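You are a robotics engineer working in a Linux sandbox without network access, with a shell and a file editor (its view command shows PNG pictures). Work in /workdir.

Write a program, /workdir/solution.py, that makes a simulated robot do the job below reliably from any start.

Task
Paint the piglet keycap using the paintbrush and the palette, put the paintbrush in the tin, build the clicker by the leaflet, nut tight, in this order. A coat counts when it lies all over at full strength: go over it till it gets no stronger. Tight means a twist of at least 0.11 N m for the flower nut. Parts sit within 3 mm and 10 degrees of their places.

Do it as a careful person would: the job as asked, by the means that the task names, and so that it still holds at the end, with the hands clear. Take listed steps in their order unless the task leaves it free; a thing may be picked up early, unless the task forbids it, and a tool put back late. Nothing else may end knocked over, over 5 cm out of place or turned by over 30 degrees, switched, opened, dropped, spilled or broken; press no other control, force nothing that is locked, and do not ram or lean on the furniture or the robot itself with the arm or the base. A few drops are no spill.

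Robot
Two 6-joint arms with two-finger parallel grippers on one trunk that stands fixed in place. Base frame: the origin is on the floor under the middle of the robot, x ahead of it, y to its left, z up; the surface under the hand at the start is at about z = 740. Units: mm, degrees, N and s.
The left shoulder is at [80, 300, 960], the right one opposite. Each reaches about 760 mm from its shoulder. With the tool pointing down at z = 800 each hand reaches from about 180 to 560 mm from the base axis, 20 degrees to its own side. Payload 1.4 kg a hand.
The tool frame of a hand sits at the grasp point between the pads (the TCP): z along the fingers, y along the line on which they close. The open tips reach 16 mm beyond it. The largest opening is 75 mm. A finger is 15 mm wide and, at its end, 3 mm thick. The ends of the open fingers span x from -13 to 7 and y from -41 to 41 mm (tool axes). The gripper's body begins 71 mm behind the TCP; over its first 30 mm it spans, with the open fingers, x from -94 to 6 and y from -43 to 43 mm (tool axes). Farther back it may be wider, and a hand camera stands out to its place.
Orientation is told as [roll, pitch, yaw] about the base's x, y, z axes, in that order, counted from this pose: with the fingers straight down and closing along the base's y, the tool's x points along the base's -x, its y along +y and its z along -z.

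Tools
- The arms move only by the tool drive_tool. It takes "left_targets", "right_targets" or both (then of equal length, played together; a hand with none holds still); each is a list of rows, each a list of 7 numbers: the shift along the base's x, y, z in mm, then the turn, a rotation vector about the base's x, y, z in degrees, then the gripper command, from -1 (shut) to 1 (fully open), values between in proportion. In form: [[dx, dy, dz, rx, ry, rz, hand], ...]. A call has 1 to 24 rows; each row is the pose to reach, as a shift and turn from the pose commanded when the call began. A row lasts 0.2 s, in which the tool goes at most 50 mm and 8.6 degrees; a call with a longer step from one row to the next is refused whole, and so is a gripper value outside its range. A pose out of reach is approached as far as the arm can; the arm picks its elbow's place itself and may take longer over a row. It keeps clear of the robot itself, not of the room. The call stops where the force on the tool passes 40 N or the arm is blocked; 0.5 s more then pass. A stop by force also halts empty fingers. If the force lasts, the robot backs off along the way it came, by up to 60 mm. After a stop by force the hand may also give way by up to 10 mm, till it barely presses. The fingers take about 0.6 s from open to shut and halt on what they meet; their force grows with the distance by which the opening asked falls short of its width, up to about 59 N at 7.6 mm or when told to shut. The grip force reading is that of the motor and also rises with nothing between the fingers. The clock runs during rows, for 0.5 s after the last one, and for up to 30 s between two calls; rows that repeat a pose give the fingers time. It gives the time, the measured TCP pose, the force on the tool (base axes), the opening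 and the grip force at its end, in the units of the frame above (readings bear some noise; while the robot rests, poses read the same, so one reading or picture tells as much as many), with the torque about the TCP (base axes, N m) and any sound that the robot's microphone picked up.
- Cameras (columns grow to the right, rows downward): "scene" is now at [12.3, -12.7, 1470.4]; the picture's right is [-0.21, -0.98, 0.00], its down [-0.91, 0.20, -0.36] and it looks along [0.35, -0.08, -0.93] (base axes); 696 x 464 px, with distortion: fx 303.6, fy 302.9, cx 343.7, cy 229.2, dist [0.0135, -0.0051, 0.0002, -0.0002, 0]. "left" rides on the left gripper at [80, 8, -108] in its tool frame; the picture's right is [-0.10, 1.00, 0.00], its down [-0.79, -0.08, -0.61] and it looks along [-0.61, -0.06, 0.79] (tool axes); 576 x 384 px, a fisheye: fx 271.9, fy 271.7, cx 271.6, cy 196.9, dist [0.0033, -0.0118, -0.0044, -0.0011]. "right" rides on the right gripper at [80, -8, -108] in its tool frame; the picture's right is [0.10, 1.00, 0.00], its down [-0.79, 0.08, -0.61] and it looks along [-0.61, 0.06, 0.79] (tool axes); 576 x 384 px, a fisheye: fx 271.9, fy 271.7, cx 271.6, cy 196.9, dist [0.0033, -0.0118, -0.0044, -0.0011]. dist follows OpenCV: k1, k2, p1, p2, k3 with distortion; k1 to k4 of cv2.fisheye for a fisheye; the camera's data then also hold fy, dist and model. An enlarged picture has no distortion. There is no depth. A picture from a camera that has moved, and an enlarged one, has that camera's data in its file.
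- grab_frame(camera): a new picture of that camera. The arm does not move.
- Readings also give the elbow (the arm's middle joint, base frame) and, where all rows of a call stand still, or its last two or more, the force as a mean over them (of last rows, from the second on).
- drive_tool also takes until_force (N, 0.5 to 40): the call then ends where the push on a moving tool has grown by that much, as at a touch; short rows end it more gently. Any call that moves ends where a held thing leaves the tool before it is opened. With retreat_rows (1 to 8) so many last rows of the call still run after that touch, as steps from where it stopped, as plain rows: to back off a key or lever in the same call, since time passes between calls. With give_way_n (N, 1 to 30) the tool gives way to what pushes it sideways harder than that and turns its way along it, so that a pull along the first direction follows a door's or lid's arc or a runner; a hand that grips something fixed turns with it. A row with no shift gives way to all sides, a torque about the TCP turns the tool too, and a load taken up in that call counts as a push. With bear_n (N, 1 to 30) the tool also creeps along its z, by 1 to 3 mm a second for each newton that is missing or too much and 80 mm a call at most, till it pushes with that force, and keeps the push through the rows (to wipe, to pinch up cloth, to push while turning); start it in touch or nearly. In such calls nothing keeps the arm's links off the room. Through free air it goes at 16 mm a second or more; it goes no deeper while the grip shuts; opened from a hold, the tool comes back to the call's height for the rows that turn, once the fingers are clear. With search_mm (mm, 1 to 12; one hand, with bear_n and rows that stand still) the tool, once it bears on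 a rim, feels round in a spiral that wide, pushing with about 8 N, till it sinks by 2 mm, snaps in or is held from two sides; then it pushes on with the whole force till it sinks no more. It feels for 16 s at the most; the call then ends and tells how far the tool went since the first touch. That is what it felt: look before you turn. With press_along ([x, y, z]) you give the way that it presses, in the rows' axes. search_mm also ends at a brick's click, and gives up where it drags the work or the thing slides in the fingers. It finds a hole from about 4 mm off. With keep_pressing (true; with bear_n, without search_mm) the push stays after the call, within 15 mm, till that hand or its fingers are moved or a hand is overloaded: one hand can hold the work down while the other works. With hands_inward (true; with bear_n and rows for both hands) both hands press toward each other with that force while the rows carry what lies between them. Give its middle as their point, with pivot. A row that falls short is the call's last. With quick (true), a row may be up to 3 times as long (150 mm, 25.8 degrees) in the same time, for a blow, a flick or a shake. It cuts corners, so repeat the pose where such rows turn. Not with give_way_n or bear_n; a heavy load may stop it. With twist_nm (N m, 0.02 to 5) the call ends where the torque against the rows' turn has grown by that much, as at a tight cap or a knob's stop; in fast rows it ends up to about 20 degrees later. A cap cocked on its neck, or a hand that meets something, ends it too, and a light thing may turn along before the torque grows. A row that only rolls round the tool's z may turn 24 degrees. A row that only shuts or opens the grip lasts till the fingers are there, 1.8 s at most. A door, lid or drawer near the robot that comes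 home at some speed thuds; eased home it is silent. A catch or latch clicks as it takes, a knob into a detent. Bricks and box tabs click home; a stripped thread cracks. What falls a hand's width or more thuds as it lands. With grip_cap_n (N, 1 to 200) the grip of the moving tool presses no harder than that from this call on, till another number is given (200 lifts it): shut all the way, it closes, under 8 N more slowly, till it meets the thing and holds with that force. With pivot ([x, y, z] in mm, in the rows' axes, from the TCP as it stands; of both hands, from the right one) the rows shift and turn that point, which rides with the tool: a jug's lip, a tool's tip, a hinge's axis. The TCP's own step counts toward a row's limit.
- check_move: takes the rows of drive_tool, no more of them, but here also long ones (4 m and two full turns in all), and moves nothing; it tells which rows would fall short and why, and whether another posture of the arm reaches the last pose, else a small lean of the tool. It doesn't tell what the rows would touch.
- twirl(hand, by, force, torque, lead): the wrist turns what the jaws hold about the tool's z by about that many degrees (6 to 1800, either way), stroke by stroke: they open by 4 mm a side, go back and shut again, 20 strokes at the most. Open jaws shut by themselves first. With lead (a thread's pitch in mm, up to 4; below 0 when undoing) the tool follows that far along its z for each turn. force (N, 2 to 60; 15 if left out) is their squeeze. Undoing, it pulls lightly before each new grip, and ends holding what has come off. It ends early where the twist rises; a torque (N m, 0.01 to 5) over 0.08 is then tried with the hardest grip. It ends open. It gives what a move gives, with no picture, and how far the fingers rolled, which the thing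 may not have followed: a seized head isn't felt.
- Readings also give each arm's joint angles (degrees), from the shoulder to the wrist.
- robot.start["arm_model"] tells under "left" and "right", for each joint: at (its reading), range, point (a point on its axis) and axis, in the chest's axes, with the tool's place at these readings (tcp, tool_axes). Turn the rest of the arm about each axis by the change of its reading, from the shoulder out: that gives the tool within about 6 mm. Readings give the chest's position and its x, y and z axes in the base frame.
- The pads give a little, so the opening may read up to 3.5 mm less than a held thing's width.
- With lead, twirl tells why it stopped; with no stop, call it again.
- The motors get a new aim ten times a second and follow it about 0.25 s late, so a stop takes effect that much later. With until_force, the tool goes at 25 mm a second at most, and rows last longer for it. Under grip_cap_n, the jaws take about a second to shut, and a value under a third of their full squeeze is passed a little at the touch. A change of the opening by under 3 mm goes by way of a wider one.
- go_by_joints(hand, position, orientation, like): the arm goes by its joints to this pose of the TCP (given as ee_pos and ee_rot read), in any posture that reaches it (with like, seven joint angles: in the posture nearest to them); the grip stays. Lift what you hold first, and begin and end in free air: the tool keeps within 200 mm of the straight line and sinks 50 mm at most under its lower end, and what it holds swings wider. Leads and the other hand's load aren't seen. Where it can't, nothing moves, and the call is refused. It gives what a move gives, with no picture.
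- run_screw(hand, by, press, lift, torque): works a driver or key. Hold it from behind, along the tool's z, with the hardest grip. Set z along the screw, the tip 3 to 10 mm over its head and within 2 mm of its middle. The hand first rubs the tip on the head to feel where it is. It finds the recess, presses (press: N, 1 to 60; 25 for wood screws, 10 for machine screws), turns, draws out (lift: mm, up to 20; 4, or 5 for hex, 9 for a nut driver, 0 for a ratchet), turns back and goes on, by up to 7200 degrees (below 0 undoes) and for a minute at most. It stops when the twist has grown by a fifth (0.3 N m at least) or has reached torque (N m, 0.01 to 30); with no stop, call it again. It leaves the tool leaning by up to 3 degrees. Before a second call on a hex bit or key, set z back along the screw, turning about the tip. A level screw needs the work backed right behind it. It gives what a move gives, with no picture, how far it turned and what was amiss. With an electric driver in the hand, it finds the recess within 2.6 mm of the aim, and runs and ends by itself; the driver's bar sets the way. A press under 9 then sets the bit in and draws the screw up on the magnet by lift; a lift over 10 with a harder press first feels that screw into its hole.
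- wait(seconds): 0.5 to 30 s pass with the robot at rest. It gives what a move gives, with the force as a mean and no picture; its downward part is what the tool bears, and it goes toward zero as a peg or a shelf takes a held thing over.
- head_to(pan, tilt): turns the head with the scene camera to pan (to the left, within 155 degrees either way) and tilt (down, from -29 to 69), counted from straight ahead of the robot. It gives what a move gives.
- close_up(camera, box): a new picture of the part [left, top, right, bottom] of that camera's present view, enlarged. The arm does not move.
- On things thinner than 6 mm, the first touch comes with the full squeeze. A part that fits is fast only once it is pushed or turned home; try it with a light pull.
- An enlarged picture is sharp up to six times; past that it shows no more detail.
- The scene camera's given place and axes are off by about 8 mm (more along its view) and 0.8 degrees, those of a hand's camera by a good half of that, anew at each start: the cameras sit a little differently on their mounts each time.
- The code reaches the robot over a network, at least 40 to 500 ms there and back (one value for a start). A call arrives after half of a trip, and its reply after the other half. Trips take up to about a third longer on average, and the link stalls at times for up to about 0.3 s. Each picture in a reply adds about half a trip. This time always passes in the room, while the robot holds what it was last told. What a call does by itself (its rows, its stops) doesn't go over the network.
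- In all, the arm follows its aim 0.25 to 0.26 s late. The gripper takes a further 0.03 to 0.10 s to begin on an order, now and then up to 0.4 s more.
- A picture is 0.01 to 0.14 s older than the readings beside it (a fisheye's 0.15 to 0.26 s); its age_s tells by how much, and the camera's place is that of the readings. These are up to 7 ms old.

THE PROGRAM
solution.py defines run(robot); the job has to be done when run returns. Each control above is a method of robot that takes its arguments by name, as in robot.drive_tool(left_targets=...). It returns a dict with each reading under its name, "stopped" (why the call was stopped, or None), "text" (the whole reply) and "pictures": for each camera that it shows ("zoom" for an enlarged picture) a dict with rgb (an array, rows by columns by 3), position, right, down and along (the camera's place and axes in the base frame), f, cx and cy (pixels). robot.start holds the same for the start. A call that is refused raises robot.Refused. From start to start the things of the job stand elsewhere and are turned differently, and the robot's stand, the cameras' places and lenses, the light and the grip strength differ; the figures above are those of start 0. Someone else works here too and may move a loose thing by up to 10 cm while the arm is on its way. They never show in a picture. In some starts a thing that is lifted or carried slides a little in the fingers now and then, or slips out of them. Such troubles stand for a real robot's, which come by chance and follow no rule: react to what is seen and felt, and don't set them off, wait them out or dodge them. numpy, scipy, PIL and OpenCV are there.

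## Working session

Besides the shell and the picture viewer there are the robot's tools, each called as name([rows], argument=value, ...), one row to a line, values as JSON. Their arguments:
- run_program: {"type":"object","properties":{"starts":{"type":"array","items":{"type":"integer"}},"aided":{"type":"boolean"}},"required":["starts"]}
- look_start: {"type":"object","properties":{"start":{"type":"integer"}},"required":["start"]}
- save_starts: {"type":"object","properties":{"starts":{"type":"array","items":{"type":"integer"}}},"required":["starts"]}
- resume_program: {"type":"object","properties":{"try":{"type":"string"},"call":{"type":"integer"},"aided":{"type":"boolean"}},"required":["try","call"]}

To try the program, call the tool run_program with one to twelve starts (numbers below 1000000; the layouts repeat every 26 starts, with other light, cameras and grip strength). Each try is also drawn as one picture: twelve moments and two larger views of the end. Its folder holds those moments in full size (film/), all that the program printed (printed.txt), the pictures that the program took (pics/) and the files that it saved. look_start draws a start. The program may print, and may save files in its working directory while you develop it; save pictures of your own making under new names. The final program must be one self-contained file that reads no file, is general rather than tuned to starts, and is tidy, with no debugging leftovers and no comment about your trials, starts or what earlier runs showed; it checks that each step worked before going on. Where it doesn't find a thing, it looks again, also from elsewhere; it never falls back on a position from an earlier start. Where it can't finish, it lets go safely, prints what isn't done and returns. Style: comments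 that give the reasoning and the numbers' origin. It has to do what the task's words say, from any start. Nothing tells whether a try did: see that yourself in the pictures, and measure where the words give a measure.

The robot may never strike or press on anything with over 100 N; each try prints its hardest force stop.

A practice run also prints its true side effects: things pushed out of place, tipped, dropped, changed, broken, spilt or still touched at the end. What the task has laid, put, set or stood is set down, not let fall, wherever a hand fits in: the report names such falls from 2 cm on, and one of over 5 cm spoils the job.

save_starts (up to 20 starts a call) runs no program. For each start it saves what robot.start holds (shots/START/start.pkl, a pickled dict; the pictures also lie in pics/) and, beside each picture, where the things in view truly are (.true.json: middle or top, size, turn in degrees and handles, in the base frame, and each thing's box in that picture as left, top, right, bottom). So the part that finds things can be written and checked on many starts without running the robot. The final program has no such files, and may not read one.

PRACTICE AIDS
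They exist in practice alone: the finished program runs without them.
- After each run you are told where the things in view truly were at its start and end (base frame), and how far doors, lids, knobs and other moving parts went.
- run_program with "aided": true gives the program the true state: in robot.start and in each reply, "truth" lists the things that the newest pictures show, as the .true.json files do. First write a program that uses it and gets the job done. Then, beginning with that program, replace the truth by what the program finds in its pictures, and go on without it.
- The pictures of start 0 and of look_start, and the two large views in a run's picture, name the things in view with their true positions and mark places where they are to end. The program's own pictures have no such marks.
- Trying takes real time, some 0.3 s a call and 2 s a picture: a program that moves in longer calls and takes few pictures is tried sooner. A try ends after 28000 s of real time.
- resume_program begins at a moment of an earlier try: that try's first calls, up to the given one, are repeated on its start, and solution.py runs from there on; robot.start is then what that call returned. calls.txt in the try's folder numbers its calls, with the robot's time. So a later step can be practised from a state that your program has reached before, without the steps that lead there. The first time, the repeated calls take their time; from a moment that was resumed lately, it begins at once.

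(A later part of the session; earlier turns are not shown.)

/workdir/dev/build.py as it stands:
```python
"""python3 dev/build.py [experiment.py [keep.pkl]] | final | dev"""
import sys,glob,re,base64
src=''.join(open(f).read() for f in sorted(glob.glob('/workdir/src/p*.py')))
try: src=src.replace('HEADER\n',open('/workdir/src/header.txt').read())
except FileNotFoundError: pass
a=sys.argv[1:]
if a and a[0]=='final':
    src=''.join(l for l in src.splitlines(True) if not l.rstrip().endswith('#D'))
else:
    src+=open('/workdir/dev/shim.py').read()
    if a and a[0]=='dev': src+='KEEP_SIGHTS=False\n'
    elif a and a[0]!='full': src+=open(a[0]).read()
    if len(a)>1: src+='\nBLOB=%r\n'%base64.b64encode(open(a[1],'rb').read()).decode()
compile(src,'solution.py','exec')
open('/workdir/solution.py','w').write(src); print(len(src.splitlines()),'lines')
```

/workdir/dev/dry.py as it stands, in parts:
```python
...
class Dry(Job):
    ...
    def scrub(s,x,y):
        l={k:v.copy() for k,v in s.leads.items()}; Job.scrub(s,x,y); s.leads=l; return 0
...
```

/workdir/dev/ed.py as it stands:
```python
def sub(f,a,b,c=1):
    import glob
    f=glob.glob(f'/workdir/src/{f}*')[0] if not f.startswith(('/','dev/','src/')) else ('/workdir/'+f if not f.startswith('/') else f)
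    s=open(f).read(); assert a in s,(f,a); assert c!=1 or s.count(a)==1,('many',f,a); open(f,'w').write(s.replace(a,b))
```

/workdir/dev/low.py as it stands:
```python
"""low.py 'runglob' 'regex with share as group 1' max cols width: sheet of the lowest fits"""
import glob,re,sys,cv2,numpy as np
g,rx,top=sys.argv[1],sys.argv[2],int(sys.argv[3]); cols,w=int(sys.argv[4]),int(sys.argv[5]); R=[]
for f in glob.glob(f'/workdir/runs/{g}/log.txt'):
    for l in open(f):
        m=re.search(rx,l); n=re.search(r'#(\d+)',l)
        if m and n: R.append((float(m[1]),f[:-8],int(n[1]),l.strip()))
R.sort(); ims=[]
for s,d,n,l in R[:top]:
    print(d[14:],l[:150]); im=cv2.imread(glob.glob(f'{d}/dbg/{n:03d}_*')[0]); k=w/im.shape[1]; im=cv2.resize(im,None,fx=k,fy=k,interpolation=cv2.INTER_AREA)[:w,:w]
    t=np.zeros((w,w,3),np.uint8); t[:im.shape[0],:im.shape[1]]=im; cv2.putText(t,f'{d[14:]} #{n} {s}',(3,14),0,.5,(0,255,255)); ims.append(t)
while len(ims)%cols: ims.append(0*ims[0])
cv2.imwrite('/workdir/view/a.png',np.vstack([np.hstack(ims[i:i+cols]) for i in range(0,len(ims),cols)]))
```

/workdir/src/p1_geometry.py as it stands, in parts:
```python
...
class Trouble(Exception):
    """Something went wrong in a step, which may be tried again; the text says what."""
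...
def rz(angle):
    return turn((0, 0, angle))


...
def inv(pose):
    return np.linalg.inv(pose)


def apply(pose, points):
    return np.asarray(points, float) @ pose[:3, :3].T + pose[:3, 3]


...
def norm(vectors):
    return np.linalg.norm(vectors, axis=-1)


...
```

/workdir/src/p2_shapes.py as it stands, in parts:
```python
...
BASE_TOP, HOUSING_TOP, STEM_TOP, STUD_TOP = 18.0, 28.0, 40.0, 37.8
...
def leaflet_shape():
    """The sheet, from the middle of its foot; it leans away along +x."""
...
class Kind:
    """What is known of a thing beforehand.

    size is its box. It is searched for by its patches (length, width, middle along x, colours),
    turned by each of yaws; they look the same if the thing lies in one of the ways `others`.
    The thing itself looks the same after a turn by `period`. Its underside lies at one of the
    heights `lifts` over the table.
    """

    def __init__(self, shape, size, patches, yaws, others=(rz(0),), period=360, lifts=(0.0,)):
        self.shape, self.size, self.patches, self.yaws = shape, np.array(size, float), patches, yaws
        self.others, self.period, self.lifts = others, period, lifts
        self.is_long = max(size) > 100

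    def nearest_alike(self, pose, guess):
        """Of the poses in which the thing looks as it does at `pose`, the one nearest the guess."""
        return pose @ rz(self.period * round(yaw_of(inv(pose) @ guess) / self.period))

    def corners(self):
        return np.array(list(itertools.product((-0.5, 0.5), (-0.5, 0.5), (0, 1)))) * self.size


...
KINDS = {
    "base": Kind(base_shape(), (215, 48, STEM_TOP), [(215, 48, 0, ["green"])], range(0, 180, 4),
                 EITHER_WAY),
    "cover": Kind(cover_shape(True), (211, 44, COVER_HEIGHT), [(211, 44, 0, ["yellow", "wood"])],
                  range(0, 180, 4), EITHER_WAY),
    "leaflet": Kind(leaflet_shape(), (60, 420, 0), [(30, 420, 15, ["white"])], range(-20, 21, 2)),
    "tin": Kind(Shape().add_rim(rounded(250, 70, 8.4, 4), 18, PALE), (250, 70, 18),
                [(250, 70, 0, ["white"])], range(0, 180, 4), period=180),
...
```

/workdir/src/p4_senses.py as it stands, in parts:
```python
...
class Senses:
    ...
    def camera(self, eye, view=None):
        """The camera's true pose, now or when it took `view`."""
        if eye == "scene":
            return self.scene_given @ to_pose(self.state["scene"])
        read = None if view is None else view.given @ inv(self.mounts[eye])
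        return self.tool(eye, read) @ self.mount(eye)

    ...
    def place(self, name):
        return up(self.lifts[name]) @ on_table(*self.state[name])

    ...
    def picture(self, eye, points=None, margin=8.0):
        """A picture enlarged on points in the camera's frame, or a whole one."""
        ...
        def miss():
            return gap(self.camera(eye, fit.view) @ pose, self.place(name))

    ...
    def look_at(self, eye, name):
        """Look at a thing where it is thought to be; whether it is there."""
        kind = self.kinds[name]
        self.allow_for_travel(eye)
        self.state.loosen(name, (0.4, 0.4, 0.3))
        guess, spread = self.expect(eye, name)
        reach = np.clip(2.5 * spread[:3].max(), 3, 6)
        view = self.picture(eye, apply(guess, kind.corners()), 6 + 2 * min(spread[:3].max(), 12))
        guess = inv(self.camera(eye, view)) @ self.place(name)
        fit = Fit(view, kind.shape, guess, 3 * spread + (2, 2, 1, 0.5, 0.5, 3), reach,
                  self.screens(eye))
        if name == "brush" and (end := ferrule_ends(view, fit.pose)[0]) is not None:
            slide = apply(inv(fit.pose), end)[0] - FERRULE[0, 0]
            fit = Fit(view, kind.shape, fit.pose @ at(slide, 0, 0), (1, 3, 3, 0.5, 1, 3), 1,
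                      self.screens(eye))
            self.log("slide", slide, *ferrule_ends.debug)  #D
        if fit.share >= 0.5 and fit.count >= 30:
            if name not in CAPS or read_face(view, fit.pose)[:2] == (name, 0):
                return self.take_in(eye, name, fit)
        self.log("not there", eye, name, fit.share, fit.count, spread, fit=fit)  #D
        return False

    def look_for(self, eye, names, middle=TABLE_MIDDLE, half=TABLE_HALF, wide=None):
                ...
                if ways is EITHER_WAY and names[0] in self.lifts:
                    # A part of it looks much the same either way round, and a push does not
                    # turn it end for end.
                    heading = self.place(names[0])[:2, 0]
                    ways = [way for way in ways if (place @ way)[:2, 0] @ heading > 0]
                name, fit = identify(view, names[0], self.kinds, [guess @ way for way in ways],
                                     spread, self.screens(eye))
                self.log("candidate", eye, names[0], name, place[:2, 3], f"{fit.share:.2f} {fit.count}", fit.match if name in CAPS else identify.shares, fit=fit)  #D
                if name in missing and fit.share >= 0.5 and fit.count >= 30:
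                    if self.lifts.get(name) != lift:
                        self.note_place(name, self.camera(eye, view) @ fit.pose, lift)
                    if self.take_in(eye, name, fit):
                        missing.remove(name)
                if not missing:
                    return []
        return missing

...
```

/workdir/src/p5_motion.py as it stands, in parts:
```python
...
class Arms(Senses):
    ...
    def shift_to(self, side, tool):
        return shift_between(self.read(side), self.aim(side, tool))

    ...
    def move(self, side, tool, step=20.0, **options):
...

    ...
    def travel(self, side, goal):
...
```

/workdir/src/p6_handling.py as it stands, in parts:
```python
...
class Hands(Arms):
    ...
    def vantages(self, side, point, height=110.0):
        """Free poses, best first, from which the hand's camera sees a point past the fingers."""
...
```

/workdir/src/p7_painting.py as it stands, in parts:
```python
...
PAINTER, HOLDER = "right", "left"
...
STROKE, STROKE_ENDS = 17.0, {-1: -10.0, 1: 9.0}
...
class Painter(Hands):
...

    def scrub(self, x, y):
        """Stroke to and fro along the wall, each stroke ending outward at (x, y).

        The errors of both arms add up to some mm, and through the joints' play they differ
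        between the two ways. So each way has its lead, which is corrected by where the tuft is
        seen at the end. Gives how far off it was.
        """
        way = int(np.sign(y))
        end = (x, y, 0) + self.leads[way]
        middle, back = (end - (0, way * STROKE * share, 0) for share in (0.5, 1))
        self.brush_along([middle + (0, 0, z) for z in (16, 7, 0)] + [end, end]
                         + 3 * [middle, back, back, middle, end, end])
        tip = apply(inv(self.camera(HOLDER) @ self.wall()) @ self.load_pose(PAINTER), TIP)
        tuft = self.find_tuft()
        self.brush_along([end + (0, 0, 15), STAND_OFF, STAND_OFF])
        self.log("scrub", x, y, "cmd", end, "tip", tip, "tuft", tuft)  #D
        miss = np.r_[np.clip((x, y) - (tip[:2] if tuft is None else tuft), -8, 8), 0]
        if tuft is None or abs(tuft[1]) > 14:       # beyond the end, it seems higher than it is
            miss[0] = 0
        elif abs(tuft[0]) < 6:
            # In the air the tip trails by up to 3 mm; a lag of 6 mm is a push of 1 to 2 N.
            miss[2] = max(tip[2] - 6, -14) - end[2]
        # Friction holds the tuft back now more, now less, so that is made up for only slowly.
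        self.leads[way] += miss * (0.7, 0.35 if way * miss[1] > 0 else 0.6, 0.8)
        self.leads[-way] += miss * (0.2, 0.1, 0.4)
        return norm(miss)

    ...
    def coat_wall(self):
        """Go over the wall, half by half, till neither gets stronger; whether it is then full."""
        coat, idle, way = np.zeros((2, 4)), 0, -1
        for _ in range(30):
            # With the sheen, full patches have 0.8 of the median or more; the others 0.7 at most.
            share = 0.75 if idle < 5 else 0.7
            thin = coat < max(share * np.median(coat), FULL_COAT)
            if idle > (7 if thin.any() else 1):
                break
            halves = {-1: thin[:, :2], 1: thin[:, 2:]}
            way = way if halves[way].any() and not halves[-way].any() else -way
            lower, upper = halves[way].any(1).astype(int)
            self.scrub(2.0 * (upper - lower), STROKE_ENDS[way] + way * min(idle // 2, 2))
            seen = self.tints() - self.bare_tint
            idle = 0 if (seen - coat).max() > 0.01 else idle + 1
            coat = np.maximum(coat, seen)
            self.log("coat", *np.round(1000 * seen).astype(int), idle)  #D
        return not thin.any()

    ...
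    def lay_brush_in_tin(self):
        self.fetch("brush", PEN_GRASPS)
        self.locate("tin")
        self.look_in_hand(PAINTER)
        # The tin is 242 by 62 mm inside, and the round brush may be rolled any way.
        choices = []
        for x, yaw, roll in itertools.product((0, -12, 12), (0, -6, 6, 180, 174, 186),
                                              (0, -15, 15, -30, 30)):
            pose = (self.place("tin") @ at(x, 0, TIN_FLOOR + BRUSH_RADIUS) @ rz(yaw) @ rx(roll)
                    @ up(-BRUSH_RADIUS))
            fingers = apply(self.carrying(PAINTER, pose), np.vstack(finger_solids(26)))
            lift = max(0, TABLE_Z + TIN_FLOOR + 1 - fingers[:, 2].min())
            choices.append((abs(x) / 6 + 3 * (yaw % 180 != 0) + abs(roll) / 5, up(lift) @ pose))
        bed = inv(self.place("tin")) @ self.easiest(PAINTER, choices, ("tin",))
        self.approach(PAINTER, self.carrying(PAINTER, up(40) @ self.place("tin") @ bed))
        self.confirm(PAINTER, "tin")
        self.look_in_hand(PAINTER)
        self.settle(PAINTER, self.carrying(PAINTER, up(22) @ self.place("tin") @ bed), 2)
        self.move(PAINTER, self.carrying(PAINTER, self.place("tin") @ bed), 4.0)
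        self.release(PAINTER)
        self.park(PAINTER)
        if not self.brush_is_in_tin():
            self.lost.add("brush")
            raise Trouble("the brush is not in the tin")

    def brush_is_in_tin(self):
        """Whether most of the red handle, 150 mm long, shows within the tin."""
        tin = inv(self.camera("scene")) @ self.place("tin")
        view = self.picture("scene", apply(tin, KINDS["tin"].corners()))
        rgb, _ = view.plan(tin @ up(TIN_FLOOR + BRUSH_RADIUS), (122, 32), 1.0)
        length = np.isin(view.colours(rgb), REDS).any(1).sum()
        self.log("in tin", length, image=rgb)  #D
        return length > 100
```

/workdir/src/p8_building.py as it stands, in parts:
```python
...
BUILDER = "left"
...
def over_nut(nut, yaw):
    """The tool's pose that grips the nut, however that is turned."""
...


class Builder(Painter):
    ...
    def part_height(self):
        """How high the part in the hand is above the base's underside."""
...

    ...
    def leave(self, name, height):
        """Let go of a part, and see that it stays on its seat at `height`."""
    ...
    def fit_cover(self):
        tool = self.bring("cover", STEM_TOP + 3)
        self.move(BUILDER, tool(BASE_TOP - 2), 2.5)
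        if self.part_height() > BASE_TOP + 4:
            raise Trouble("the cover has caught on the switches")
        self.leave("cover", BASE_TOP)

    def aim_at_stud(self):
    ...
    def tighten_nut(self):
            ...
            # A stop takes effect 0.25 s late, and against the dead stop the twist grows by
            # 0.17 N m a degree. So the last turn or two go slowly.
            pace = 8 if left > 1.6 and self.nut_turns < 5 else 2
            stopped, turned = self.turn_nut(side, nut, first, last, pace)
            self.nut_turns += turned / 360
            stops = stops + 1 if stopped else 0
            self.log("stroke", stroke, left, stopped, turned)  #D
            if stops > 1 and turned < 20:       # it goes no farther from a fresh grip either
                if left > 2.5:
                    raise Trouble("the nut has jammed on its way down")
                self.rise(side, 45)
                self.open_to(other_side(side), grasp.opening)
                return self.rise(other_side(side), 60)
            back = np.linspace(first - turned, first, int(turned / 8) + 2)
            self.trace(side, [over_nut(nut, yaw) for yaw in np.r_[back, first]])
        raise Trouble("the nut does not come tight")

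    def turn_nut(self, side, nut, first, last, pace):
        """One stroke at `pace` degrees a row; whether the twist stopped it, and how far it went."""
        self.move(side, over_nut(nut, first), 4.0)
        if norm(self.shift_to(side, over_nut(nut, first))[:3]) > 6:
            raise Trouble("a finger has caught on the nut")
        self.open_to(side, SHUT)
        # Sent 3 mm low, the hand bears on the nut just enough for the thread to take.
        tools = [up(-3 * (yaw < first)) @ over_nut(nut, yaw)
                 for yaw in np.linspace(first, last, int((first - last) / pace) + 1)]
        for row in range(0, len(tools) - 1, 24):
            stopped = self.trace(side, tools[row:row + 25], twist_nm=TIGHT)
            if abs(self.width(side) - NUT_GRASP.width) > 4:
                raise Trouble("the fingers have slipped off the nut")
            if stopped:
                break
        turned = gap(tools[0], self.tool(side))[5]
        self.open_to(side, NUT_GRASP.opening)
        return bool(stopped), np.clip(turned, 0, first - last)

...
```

```bash
cd /workdir; cat src/p3*
```

```text
# ---------------------------------------------------------------------------------------------
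# Pictures: search by colour, then fit the outline to a fraction of a pixel
# ---------------------------------------------------------------------------------------------

TABLE_RGB = np.array([85.0, 122.0, 160.0], np.float32)

# Hues as (ln red/green, ln blue/green), counted from the table's, in the scene camera. The hand
# cameras show all hues a third stronger.
HUES = {"table": (0, 0), "white": (0.21, -0.17), "pink": (0.55, -0.03), "rose": (0.9, -0.01),
        "red": (1.4, -0.08), "green": (-0.07, -0.27), "yellow": (0.4, -1.0), "wood": (0.5, -0.52)}
HAND_SATURATION = 1.33


class View:
    """One picture, balanced so that the table has the same colour in every light.

    `usual` is the table's colour in that camera's first picture, for pictures without table.
    """

    def __init__(self, data, saturation=1.0, usual=None):
        self.f, self.fy = data["f"], data.get("fy", data["f"])
        self.middle = np.array([data["cx"], data["cy"]]) - 0.5      # pixel centres are at .5
        self.model, self.dist = data.get("model"), data.get("dist")
        left, _, right = np.linalg.svd(np.array([data["right"], data["down"], data["along"]]).T)
        self.given = at(*data["position"])
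        self.given[:3, :3] = left @ right
        rgb = np.asarray(data["rgb"], np.float32)
        few = rgb[::4, ::4].reshape(-1, 3)
        # The table is the bluest large area in any picture of the work.
        blueness = np.log((few[:, 2] + 15) / (few[:, 0] + 15)) - (few[:, 1] > 1.05 * few[:, 2])
        table = few[np.abs(blueness - np.percentile(blueness, 95, method="nearest")) < 0.08]
        self.table = np.maximum(np.median(table, axis=0), 20)
        if usual is not None:
            change = np.log(self.table / usual)
            if np.ptp(change) > 0.2 or abs(change.mean()) > 0.45:
                self.table = usual
        self.rgb = rgb * (TABLE_RGB / self.table)
        self.saturation = saturation
        self.size = np.array(rgb.shape[1::-1])

    def project(self, points):
        """Pixels of points given in the camera's frame."""
        flat, k = points[..., :2], self.dist
        if self.model == "fisheye":
            off = norm(flat) + 1e-9
            angle = np.arctan2(off, points[..., 2])
            held = np.minimum(angle, 1.5) ** 2
            flat = flat * (angle * np.polyval([*k[::-1], 1], held) / off)[..., None]
        else:
            flat = flat / np.maximum(points[..., 2:], 1.0)
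            if self.model:
                held = np.minimum(norm(flat) ** 2, 2.5)[..., None]
                flat = flat * (1 + held * (k[0] + held * k[1]))
        return flat * (self.f, self.fy) + self.middle

    def shows(self, pixels, margin=3):
        return ((pixels > margin) & (pixels < self.size - 1 - margin)).all(-1)

    def sample(self, pixels):
        return cv2.remap(self.rgb, pixels.astype(np.float32), None, cv2.INTER_LINEAR)

    def plan(self, pose, half, step):
        """The xy plane of `pose` (camera's frame) seen square on: rows along x, columns y."""
        x, y = np.meshgrid(*(np.arange(-h, h + 1e-6, step) for h in half), indexing="ij")
        points = np.stack([x, y, 0 * x], -1)
        return self.sample(self.project(apply(pose, points))), points

    def colours(self, rgb):
        """Each pixel's nearest hue; what is too dark to tell (the robot, holes) has no name."""
        log = (np.log(rgb + 4) - np.log(TABLE_RGB + 4)) / self.saturation
        red, blue = log[..., 0] - log[..., 1], log[..., 2] - log[..., 1]
        nearest = np.argmin([np.hypot(red - r, blue - b) for r, b in HUES.values()], 0)
        names = np.array(list(HUES))[nearest]
        return np.where(rgb.max(-1) < np.where(names == "white", 75, 45), "", names)


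def search(view, camera, kind, middle, half, count, lift=0.0):
    """Places on the table, best first, that have the thing's colours with table all round.

    The table round it tells a thing from its drawing on the leaflet. Hidden pixels count
    neither way.
    """
    step, band = (3.0, 15.0) if kind.size[0] * kind.size[1] > 9000 else (2.0, 10.0)
    height = lift + min(0.7 * kind.size[2], 16)
    rgb, points = view.plan(inv(camera) @ at(*middle, TABLE_Z + height), half, step)
    names = view.colours(rgb)
    table = (names == "table").astype(np.float32)
    maps = [np.isin(names, colours) - table for *_, colours in kind.patches]
    reach = int((norm(kind.size[:2]) / 2 + band) / step) + 1
    grid = np.stack(np.meshgrid(*[np.arange(-reach, reach + 1) * step] * 2, indexing="ij"), -1)
    best, best_yaw = np.full(names.shape, -1.0), np.zeros(names.shape)
    for yaw in kind.yaws:
        local, score = grid @ rz(yaw)[:2, :2], 0
        for (length, width, x, _), colour_map in zip(kind.patches, maps):
            outside = (np.abs(local - (x, 0)) - (length / 2, width / 2)).max(-1)
            inner, outer = outside < 0, (outside > step) & (outside < band + step)
            if not kind.size[2]:
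                outer &= local[..., 0] < x + length / 2     # the leaflet goes on behind its foot
            weights = (0.6 * inner / inner.sum() - 0.4 * outer / outer.sum()) / len(maps)
            score += cv2.filter2D(colour_map, -1, weights.astype(np.float32),
                                  borderType=cv2.BORDER_CONSTANT)
        best_yaw[score > best] = yaw
        best = np.maximum(best, score)
    for _ in range(count):
        peak = np.unravel_index(best.argmax(), best.shape)
        if best[peak] < 0.35:
            return
        yield up(lift) @ on_table(*(middle + points[peak][:2]), best_yaw[peak])
        best[norm(points - points[peak]) < max(25, 0.4 * kind.size.max())] = -1


class Fit:
    """A thing's pose in the camera's frame, found by laying its outline on the picture's edges.

    `spread` is how far the true pose may lie from the guess (six numbers, the thing's axes).
    `screens` are convex solids in the camera's frame that may hide a part of the thing.
    `share` is the part of the visible outline that was found, `seen` the part that is visible.
    """

    def __init__(self, view, shape, guess, spread, reach=4.0, screens=()):
        self.view, self.shape, self.pose = view, shape, guess
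        self.share, self.seen, self.count = 0.0, 0.0, 0
        self.covariance = np.diag(np.square(spread))
        scale = view.f / norm(apply(guess, shape.sections[:, 0])).min()         # pixels a mm
        last = max(2.5, 0.6 * scale)
        reaches = [max(last, reach * scale)]
        while reaches[-1] > last:
            reaches.append(max(last, 0.62 * reaches[-1]))
        prior = np.diag(1 / np.square(spread))
        for round_, pixels in enumerate(reaches + [last]):
            if round_ % 3 == 0 or round_ == len(reaches):
                hidden = self.hidden_layers(screens, scale)
            points, normals, edges, visible = self.find_edges(pixels, hidden)
            if len(points) < 8:
                return
            for _ in range(3):
                miss, slope = self.misses(points, normals, edges)
                typical = max(0.4, 1.5 * np.median(np.abs(miss)), (pixels - last) / 4)
                # Neighbouring pieces err alike, so all of them count as some 30 measurements.
                weight = min(1, 30 / len(points)) / (typical ** 2 + miss ** 2)
                information = slope.T @ (slope * weight[:, None]) + prior
                pull = slope.T @ (weight * miss) + prior @ gap(guess, self.pose)
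                self.pose = self.pose @ to_pose(-np.linalg.solve(information, pull))
        self.count = int((np.abs(miss) < 0.35 * last).sum())
        self.share, self.seen = self.count / visible, visible / len(shape.layers)
        self.covariance = np.linalg.inv(information)
        self.debug = points, edges, miss  #D

    def hidden_layers(self, screens, scale):
        """For each pixel, the highest layer that covers it."""
        layers = np.zeros(self.view.size[::-1], np.uint8)
        solids = [(apply(self.pose, points), layer) for points, layer in self.shape.solids if layer]
        solids += [(points, 99) for points in screens]
        for points, layer in sorted(solids, key=lambda solid: solid[1]):
            hull = cv2.convexHull(np.clip(self.view.project(points), -9000, 9000).astype(np.int32))
            cv2.fillConvexPoly(layers, hull, layer)
            cv2.polylines(layers, [hull], True, layer, int(4 + scale * (3 if layer == 99 else 1)))
        return layers

    def find_edges(self, reach, hidden):
        """For each visible piece, the strongest step of its contrast across the outline."""
        view, shape = self.view, self.shape
        sight = shape.sections.mean(1) - inv(self.pose)[:3, 3]
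        outward = np.cross(sight, shape.directions)
        outermost = np.einsum("nkc,nc->nk", shape.sections, outward).argmax(1)
        points = shape.sections[np.arange(len(sight)), outermost]
        pixels = view.project(apply(self.pose, points))
        along = unit(view.project(apply(self.pose, points + 0.05 * shape.directions)) - pixels)
        column, row = np.clip(pixels, 0, view.size - 1).astype(int).T
        visible = view.shows(pixels) & (hidden[row, column] <= shape.layers)
        if visible.sum() < 8:
            return (), (), (), 0
        points, pixels, along = points[visible], pixels[visible], along[visible]
        normals = np.c_[-along[:, 1], along[:, 0]]
        step = max(0.5, reach / 24)
        offsets = np.arange(-int(reach / step) - 6, int(reach / step) + 7) * step
        across = pixels[:, None] + offsets[:, None] * normals[:, None]
        rgb = sum(view.sample(across + k * 2 * step * along[:, None]) for k in (-1, 0, 1)) / 3
        profile = np.einsum("nkc,nmc->nkm", rgb, shape.contrasts[visible]).min(2)
        drop = -gaussian_filter1d(profile, 2.0, axis=1, order=1, mode="nearest")
        drop[~view.shows(across, 2)] = 0
        peak = (drop * np.exp(-0.5 * (offsets / reach) ** 2))[:, 6:-6].argmax(1) + 6
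        before, top, after = (drop[np.arange(len(peak)), peak + k] for k in (-1, 0, 1))
        found = (top > 1.0) & (top >= before) & (top >= after)
        offset = offsets[peak] + step * (before - after) / np.minimum(
            2 * (before - 2 * top + after), -1e-6)
        edges = pixels + offset[:, None] * normals
        return points[found], normals[found], edges[found], visible.sum()

    def misses(self, points, normals, edges):
        """Pixels by which each piece misses its edge, and how that changes with the pose."""
        def miss_of(moved):
            return ((self.view.project(apply(self.pose, moved)) - edges) * normals).sum(1)

        miss = miss_of(points)
        slope = np.stack([miss_of(points + 0.01 * axis) - miss for axis in np.eye(3)], 1) / 0.01
        return miss, np.c_[slope, np.radians(np.cross(points, slope))]


def read_face(view, pose):
    """The animal on the cap at `pose` (camera's frame), the face's turn and how well it matches."""
    def details(picture):
        return (cv2.GaussianBlur(picture, (0, 0), 3) - cv2.GaussianBlur(picture, (0, 0), 16)).ravel()

    rgb, points = view.plan(pose @ up(CAP_HEIGHT + 0.6), (12, 12), 0.25)
    # A mark is darker than what lies round it, and no wider than 9 mm; a shadow is wider.
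    ground = cv2.morphologyEx(cv2.GaussianBlur(rgb[..., 1], (0, 0), 2), cv2.MORPH_CLOSE,
                              cv2.getStructuringElement(cv2.MORPH_ELLIPSE, (37, 37)))
    ink, matches = details(np.maximum(1 - rgb[..., 1] / (ground + 1), 0)), []
    for animal, angle in itertools.product(CAPS, (0, 90, 180, 270)):
        drawing = np.zeros(ground.shape, np.float32)
        for x, y, a, b, slant, _, strength in face_marks(animal):
            local = apply(inv(rz(angle) @ at(x, y, 0) @ rz(slant)), points)
            drawing[norm(local[..., :2] / (a, b)) < 1] = strength
        matches.append((np.nan_to_num(np.corrcoef(ink, details(drawing))[0, 1]), animal, angle))
    match, animal, angle = max(matches)
    return animal, angle, match


def ferrule_ends(view, pose):
    """Where the grey ferrule of the brush near `pose` meets the red handle and the wet tuft.

    Each is a point in the camera's frame, or None if it does not show. The brush's outline
    alone tells too little of its place lengthwise.
    """
    line = pose @ at(*FERRULE[0]) @ ry(2.5)
    rgb, points = view.plan(line, (44, 2), 0.2)
    rise = gaussian_filter1d(np.median(rgb @ HANDLE, 1), 4, order=1, mode="nearest")
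    x = points[:, 0, 0]
    handle = (-rise * (np.abs(x) < 22)).argmax()
    tuft = (rise * (np.abs(x - x[handle] - 33) < 7)).argmax()
    ferrule_ends.debug = x[handle], x[tuft], rise[handle], rise[tuft]  #D
    # These edges rise by 6 to 14 a sample; a dry tuft's rises by 2 at most.
    return [apply(line, (x[end], 0, 0)) if abs(rise[end]) > 3.5 else None for end in (handle, tuft)]


def identify(view, name, kinds, guesses, spread, screens):
    """Fit a place that `search` found in each way that the thing may lie; the name and best fit.

    Caps are told apart by their faces, so the name may be that of another cap.
    """
    reach = 8 if kinds[name].is_long else 5
    if name in CAPS:
        body = max((Fit(view, BLANK_CAP, guesses[0] @ rz(angle), spread, reach, screens)
                    for angle in (0, -20, 20)), key=lambda fit: fit.share)
        animal, angle, match = read_face(view, body.pose)
        fit = Fit(view, kinds[animal].shape, body.pose @ rz(angle), spread, 1.5, screens)
        fit.match = match  #D
        if match < 0.6:
            fit.share = 0.0
        return animal, fit
    fits = [Fit(view, kinds[name].shape, guess, spread, reach, screens) for guess in guesses]
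    identify.shares = [round(fit.share, 2) for fit in fits]  #D
    return name, max(fits, key=lambda fit: fit.share)
```

```bash
cd /workdir/dev; cat > edit19.py <<'EOF'
from ed import sub
sub('p8','''        self.move(BUILDER, tool(BASE_TOP - 2), 2.5)
        if self.part_height() > BASE_TOP + 4:
            raise Trouble("the cover has caught on the switches")
        self.leave("cover", BASE_TOP)
''','''        for depth in (2, 8):        # the soft arm may stop short of its aim
            self.move(BUILDER, tool(BASE_TOP - depth), 2.5)
            if self.part_height() < BASE_TOP + 4:
                return self.leave("cover", BASE_TOP)
        raise Trouble("the cover has caught on the switches")
''')
sub('p8','''        self.move(side, over_nut(nut, first), 4.0)
        if norm(self.shift_to(side, over_nut(nut, first))[:3]) > 6:
            raise Trouble("a finger has caught on the nut")
''','''        for _ in range(3):      # the joints may jump past their aim as they come unstuck
            self.move(side, over_nut(nut, first), 4.0)
            if norm(self.shift_to(side, over_nut(nut, first))[:3]) < 6:
                break
        else:
            raise Trouble("a finger has caught on the nut")
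''')
sub('p8','if left > 2.5:','if left > 2.5 and self.nut_turns < 4.5:')
sub('p7','def scrub(self, x, y):','def scrub(self, x, y, lag=6):')
sub('p7','''            # In the air the tip trails by up to 3 mm; a lag of 6 mm is a push of 1 to 2 N.
            miss[2] = max(tip[2] - 6, -14) - end[2]''','''            # In the air the tip trails by up to 3 mm; a lag of 6 mm is a push of 1 to 2 N.
            miss[2] = max(tip[2] - lag, -14) - end[2]''')
sub('p7','''            self.scrub(2.0 * (upper - lower), STROKE_ENDS[way] + way * min(idle // 2, 2))''',
'''            # While nothing grows, the strokes go farther out and press harder.
            self.scrub(2.0 * (upper - lower), STROKE_ENDS[way] + way * min(idle // 2, 2),
                       6 + min(idle, 3))''')
sub('p7','''        if not self.brush_is_in_tin():
            self.lost.add("brush")
            raise Trouble("the brush is not in the tin")

    def brush_is_in_tin(self):
        """Whether most of the red handle, 150 mm long, shows within the tin."""
        tin = inv(self.camera("scene")) @ self.place("tin")
        view = self.picture("scene", apply(tin, KINDS["tin"].corners()))
''','''        if self.sees_brush_in_tin("scene"):
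            return
        # The robot's slab may hide a part of the tin from the head.
        for tool in self.vantages(PAINTER, self.place("tin")[:3, 3], 130)[:2]:
            self.travel(PAINTER, tool)
            if self.sees_brush_in_tin(PAINTER):
                return
        self.lost.add("brush")
        raise Trouble("the brush is not in the tin")

    def sees_brush_in_tin(self, eye):
        """Whether most of the red handle, 150 mm long, shows within the tin."""
        tin = inv(self.camera(eye)) @ self.place("tin")
        view = self.picture(eye, apply(tin, KINDS["tin"].corners()))
''')
sub('p7','self.log("in tin", length, image=rgb)','self.log("in tin", eye, length, image=rgb)')
sub('p2','''    heights `lifts` over the table.
    """

    def __init__(self, shape, size, patches, yaws, others=(rz(0),), period=360, lifts=(0.0,)):
        self.shape, self.size, self.patches, self.yaws = shape, np.array(size, float), patches, yaws
        self.others, self.period, self.lifts = others, period, lifts
''','''    heights `lifts` over the table. It counts as seen once that `share` of its outline is found.
    """

    def __init__(self, shape, size, patches, yaws, others=(rz(0),), period=360, lifts=(0.0,),
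                 share=0.5):
        self.shape, self.size, self.patches, self.yaws = shape, np.array(size, float), patches, yaws
        self.others, self.period, self.lifts, self.share = others, period, lifts, share
''')
sub('p2','''    "leaflet": Kind(leaflet_shape(), (60, 420, 0), [(30, 420, 15, ["white"])], range(-20, 21, 2)),
''','''    # The leaflet's sheet is not quite flat, and only its rough place is needed.
    "leaflet": Kind(leaflet_shape(), (60, 420, 0), [(30, 420, 15, ["white"])], range(-20, 21, 2),
                    share=0.35),
''')
sub('p4','if fit.share >= 0.5 and fit.count >= 30:\n            if name not','if fit.share >= kind.share and fit.count >= 30:\n            if name not')
sub('p4','if name in missing and fit.share >= 0.5 and fit.count >= 30:','if name in missing and fit.share >= kind.share and fit.count >= 30:')
EOF
PYTHONPATH=.:$PYTHONPATH python3 edit19.py; cd ..; grep -h "candidate scene leaflet" runs/05[34]*/log.txt | head -30; python3 dev/low.py '05[34]*' 'candidate scene leaflet leaflet \[.*?\] (\d\.\d+)' 4 2 700
```

```text
[6 5] candidate scene leaflet leaflet [488. -59.] 0.83 76 [np.float64(0.83)] #5
[6 5] candidate scene leaflet leaflet [ 593. -137.] 0.70 64 [np.float64(0.7)] #5
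[6 4] candidate scene leaflet leaflet [632.   1.] 0.54 50 [np.float64(0.54)] #5
[6 4] candidate scene leaflet leaflet [593. -83.] 0.84 77 [np.float64(0.84)] #5
[6 4] candidate scene leaflet leaflet [527. -98.] 0.78 72 [np.float64(0.78)] #5
[6 4] candidate scene leaflet leaflet [ 635. -149.] 0.66 61 [np.float64(0.66)] #5
[6 4] candidate scene leaflet leaflet [488. -59.] 0.85 78 [np.float64(0.85)] #5
[6 4] candidate scene leaflet leaflet [545. -32.] 0.87 80 [np.float64(0.87)] #5
[6 5] candidate scene leaflet leaflet [ 575. -182.] 0.83 76 [np.float64(0.83)] #5
[6 4] candidate scene leaflet leaflet [572. -80.] 0.80 74 [np.float64(0.8)] #5
[6 4] candidate scene leaflet leaflet [641. -89.] 0.55 51 [np.float64(0.55)] #5
[6 4] candidate scene leaflet leaflet [449. -17.] 0.92 85 [np.float64(0.92)] #5
[6 5] candidate scene leaflet leaflet [ 533. -149.] 0.78 72 [np.float64(0.78)] #5
[6 4] candidate scene leaflet leaflet [539.  49.] 0.93 86 [np.float64(0.93)] #5
053_start15 [6 4] candidate scene leaflet leaflet [632.   1.] 0.54 50 [np.float64(0.54)] #5
054_start24 [6 4] candidate scene leaflet leaflet [641. -89.] 0.55 51 [np.float64(0.55)] #5
053_start6 [6 4] candidate scene leaflet leaflet [ 635. -149.] 0.66 61 [np.float64(0.66)] #5
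053_start13 [6 5] candidate scene leaflet leaflet [ 593. -137.] 0.70 64 [np.float64(0.7)] #5
```

View /workdir/view/a.png

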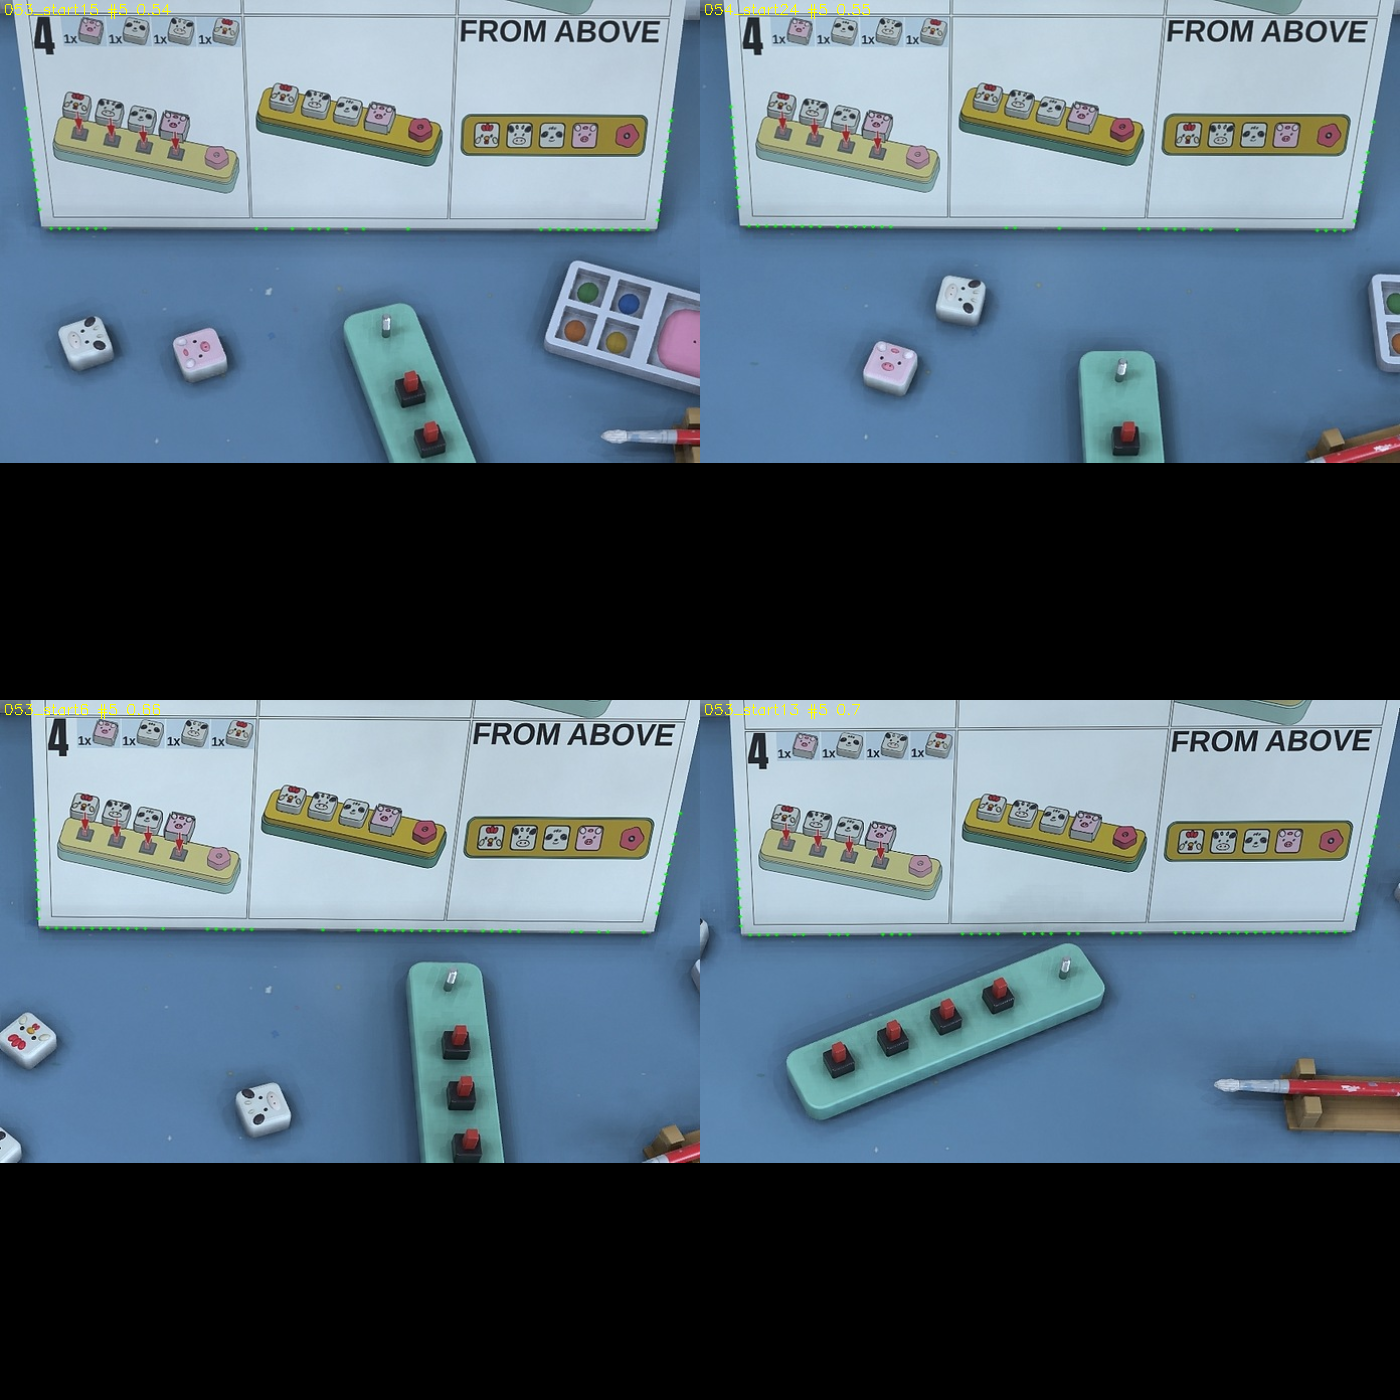

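```bash
cd /workdir/dev; cat > edit20.py <<'EOF'
from ed import sub
sub('p2',"# The leaflet's sheet is not quite flat, and only its rough place is needed.","# The leaflet's foot has a dim edge, of which much goes unseen.")
EOF
PYTHONPATH=.:$PYTHONPATH python3 edit20.py; cd ..; python3 dev/build.py full
```

```text
2407 lines
```

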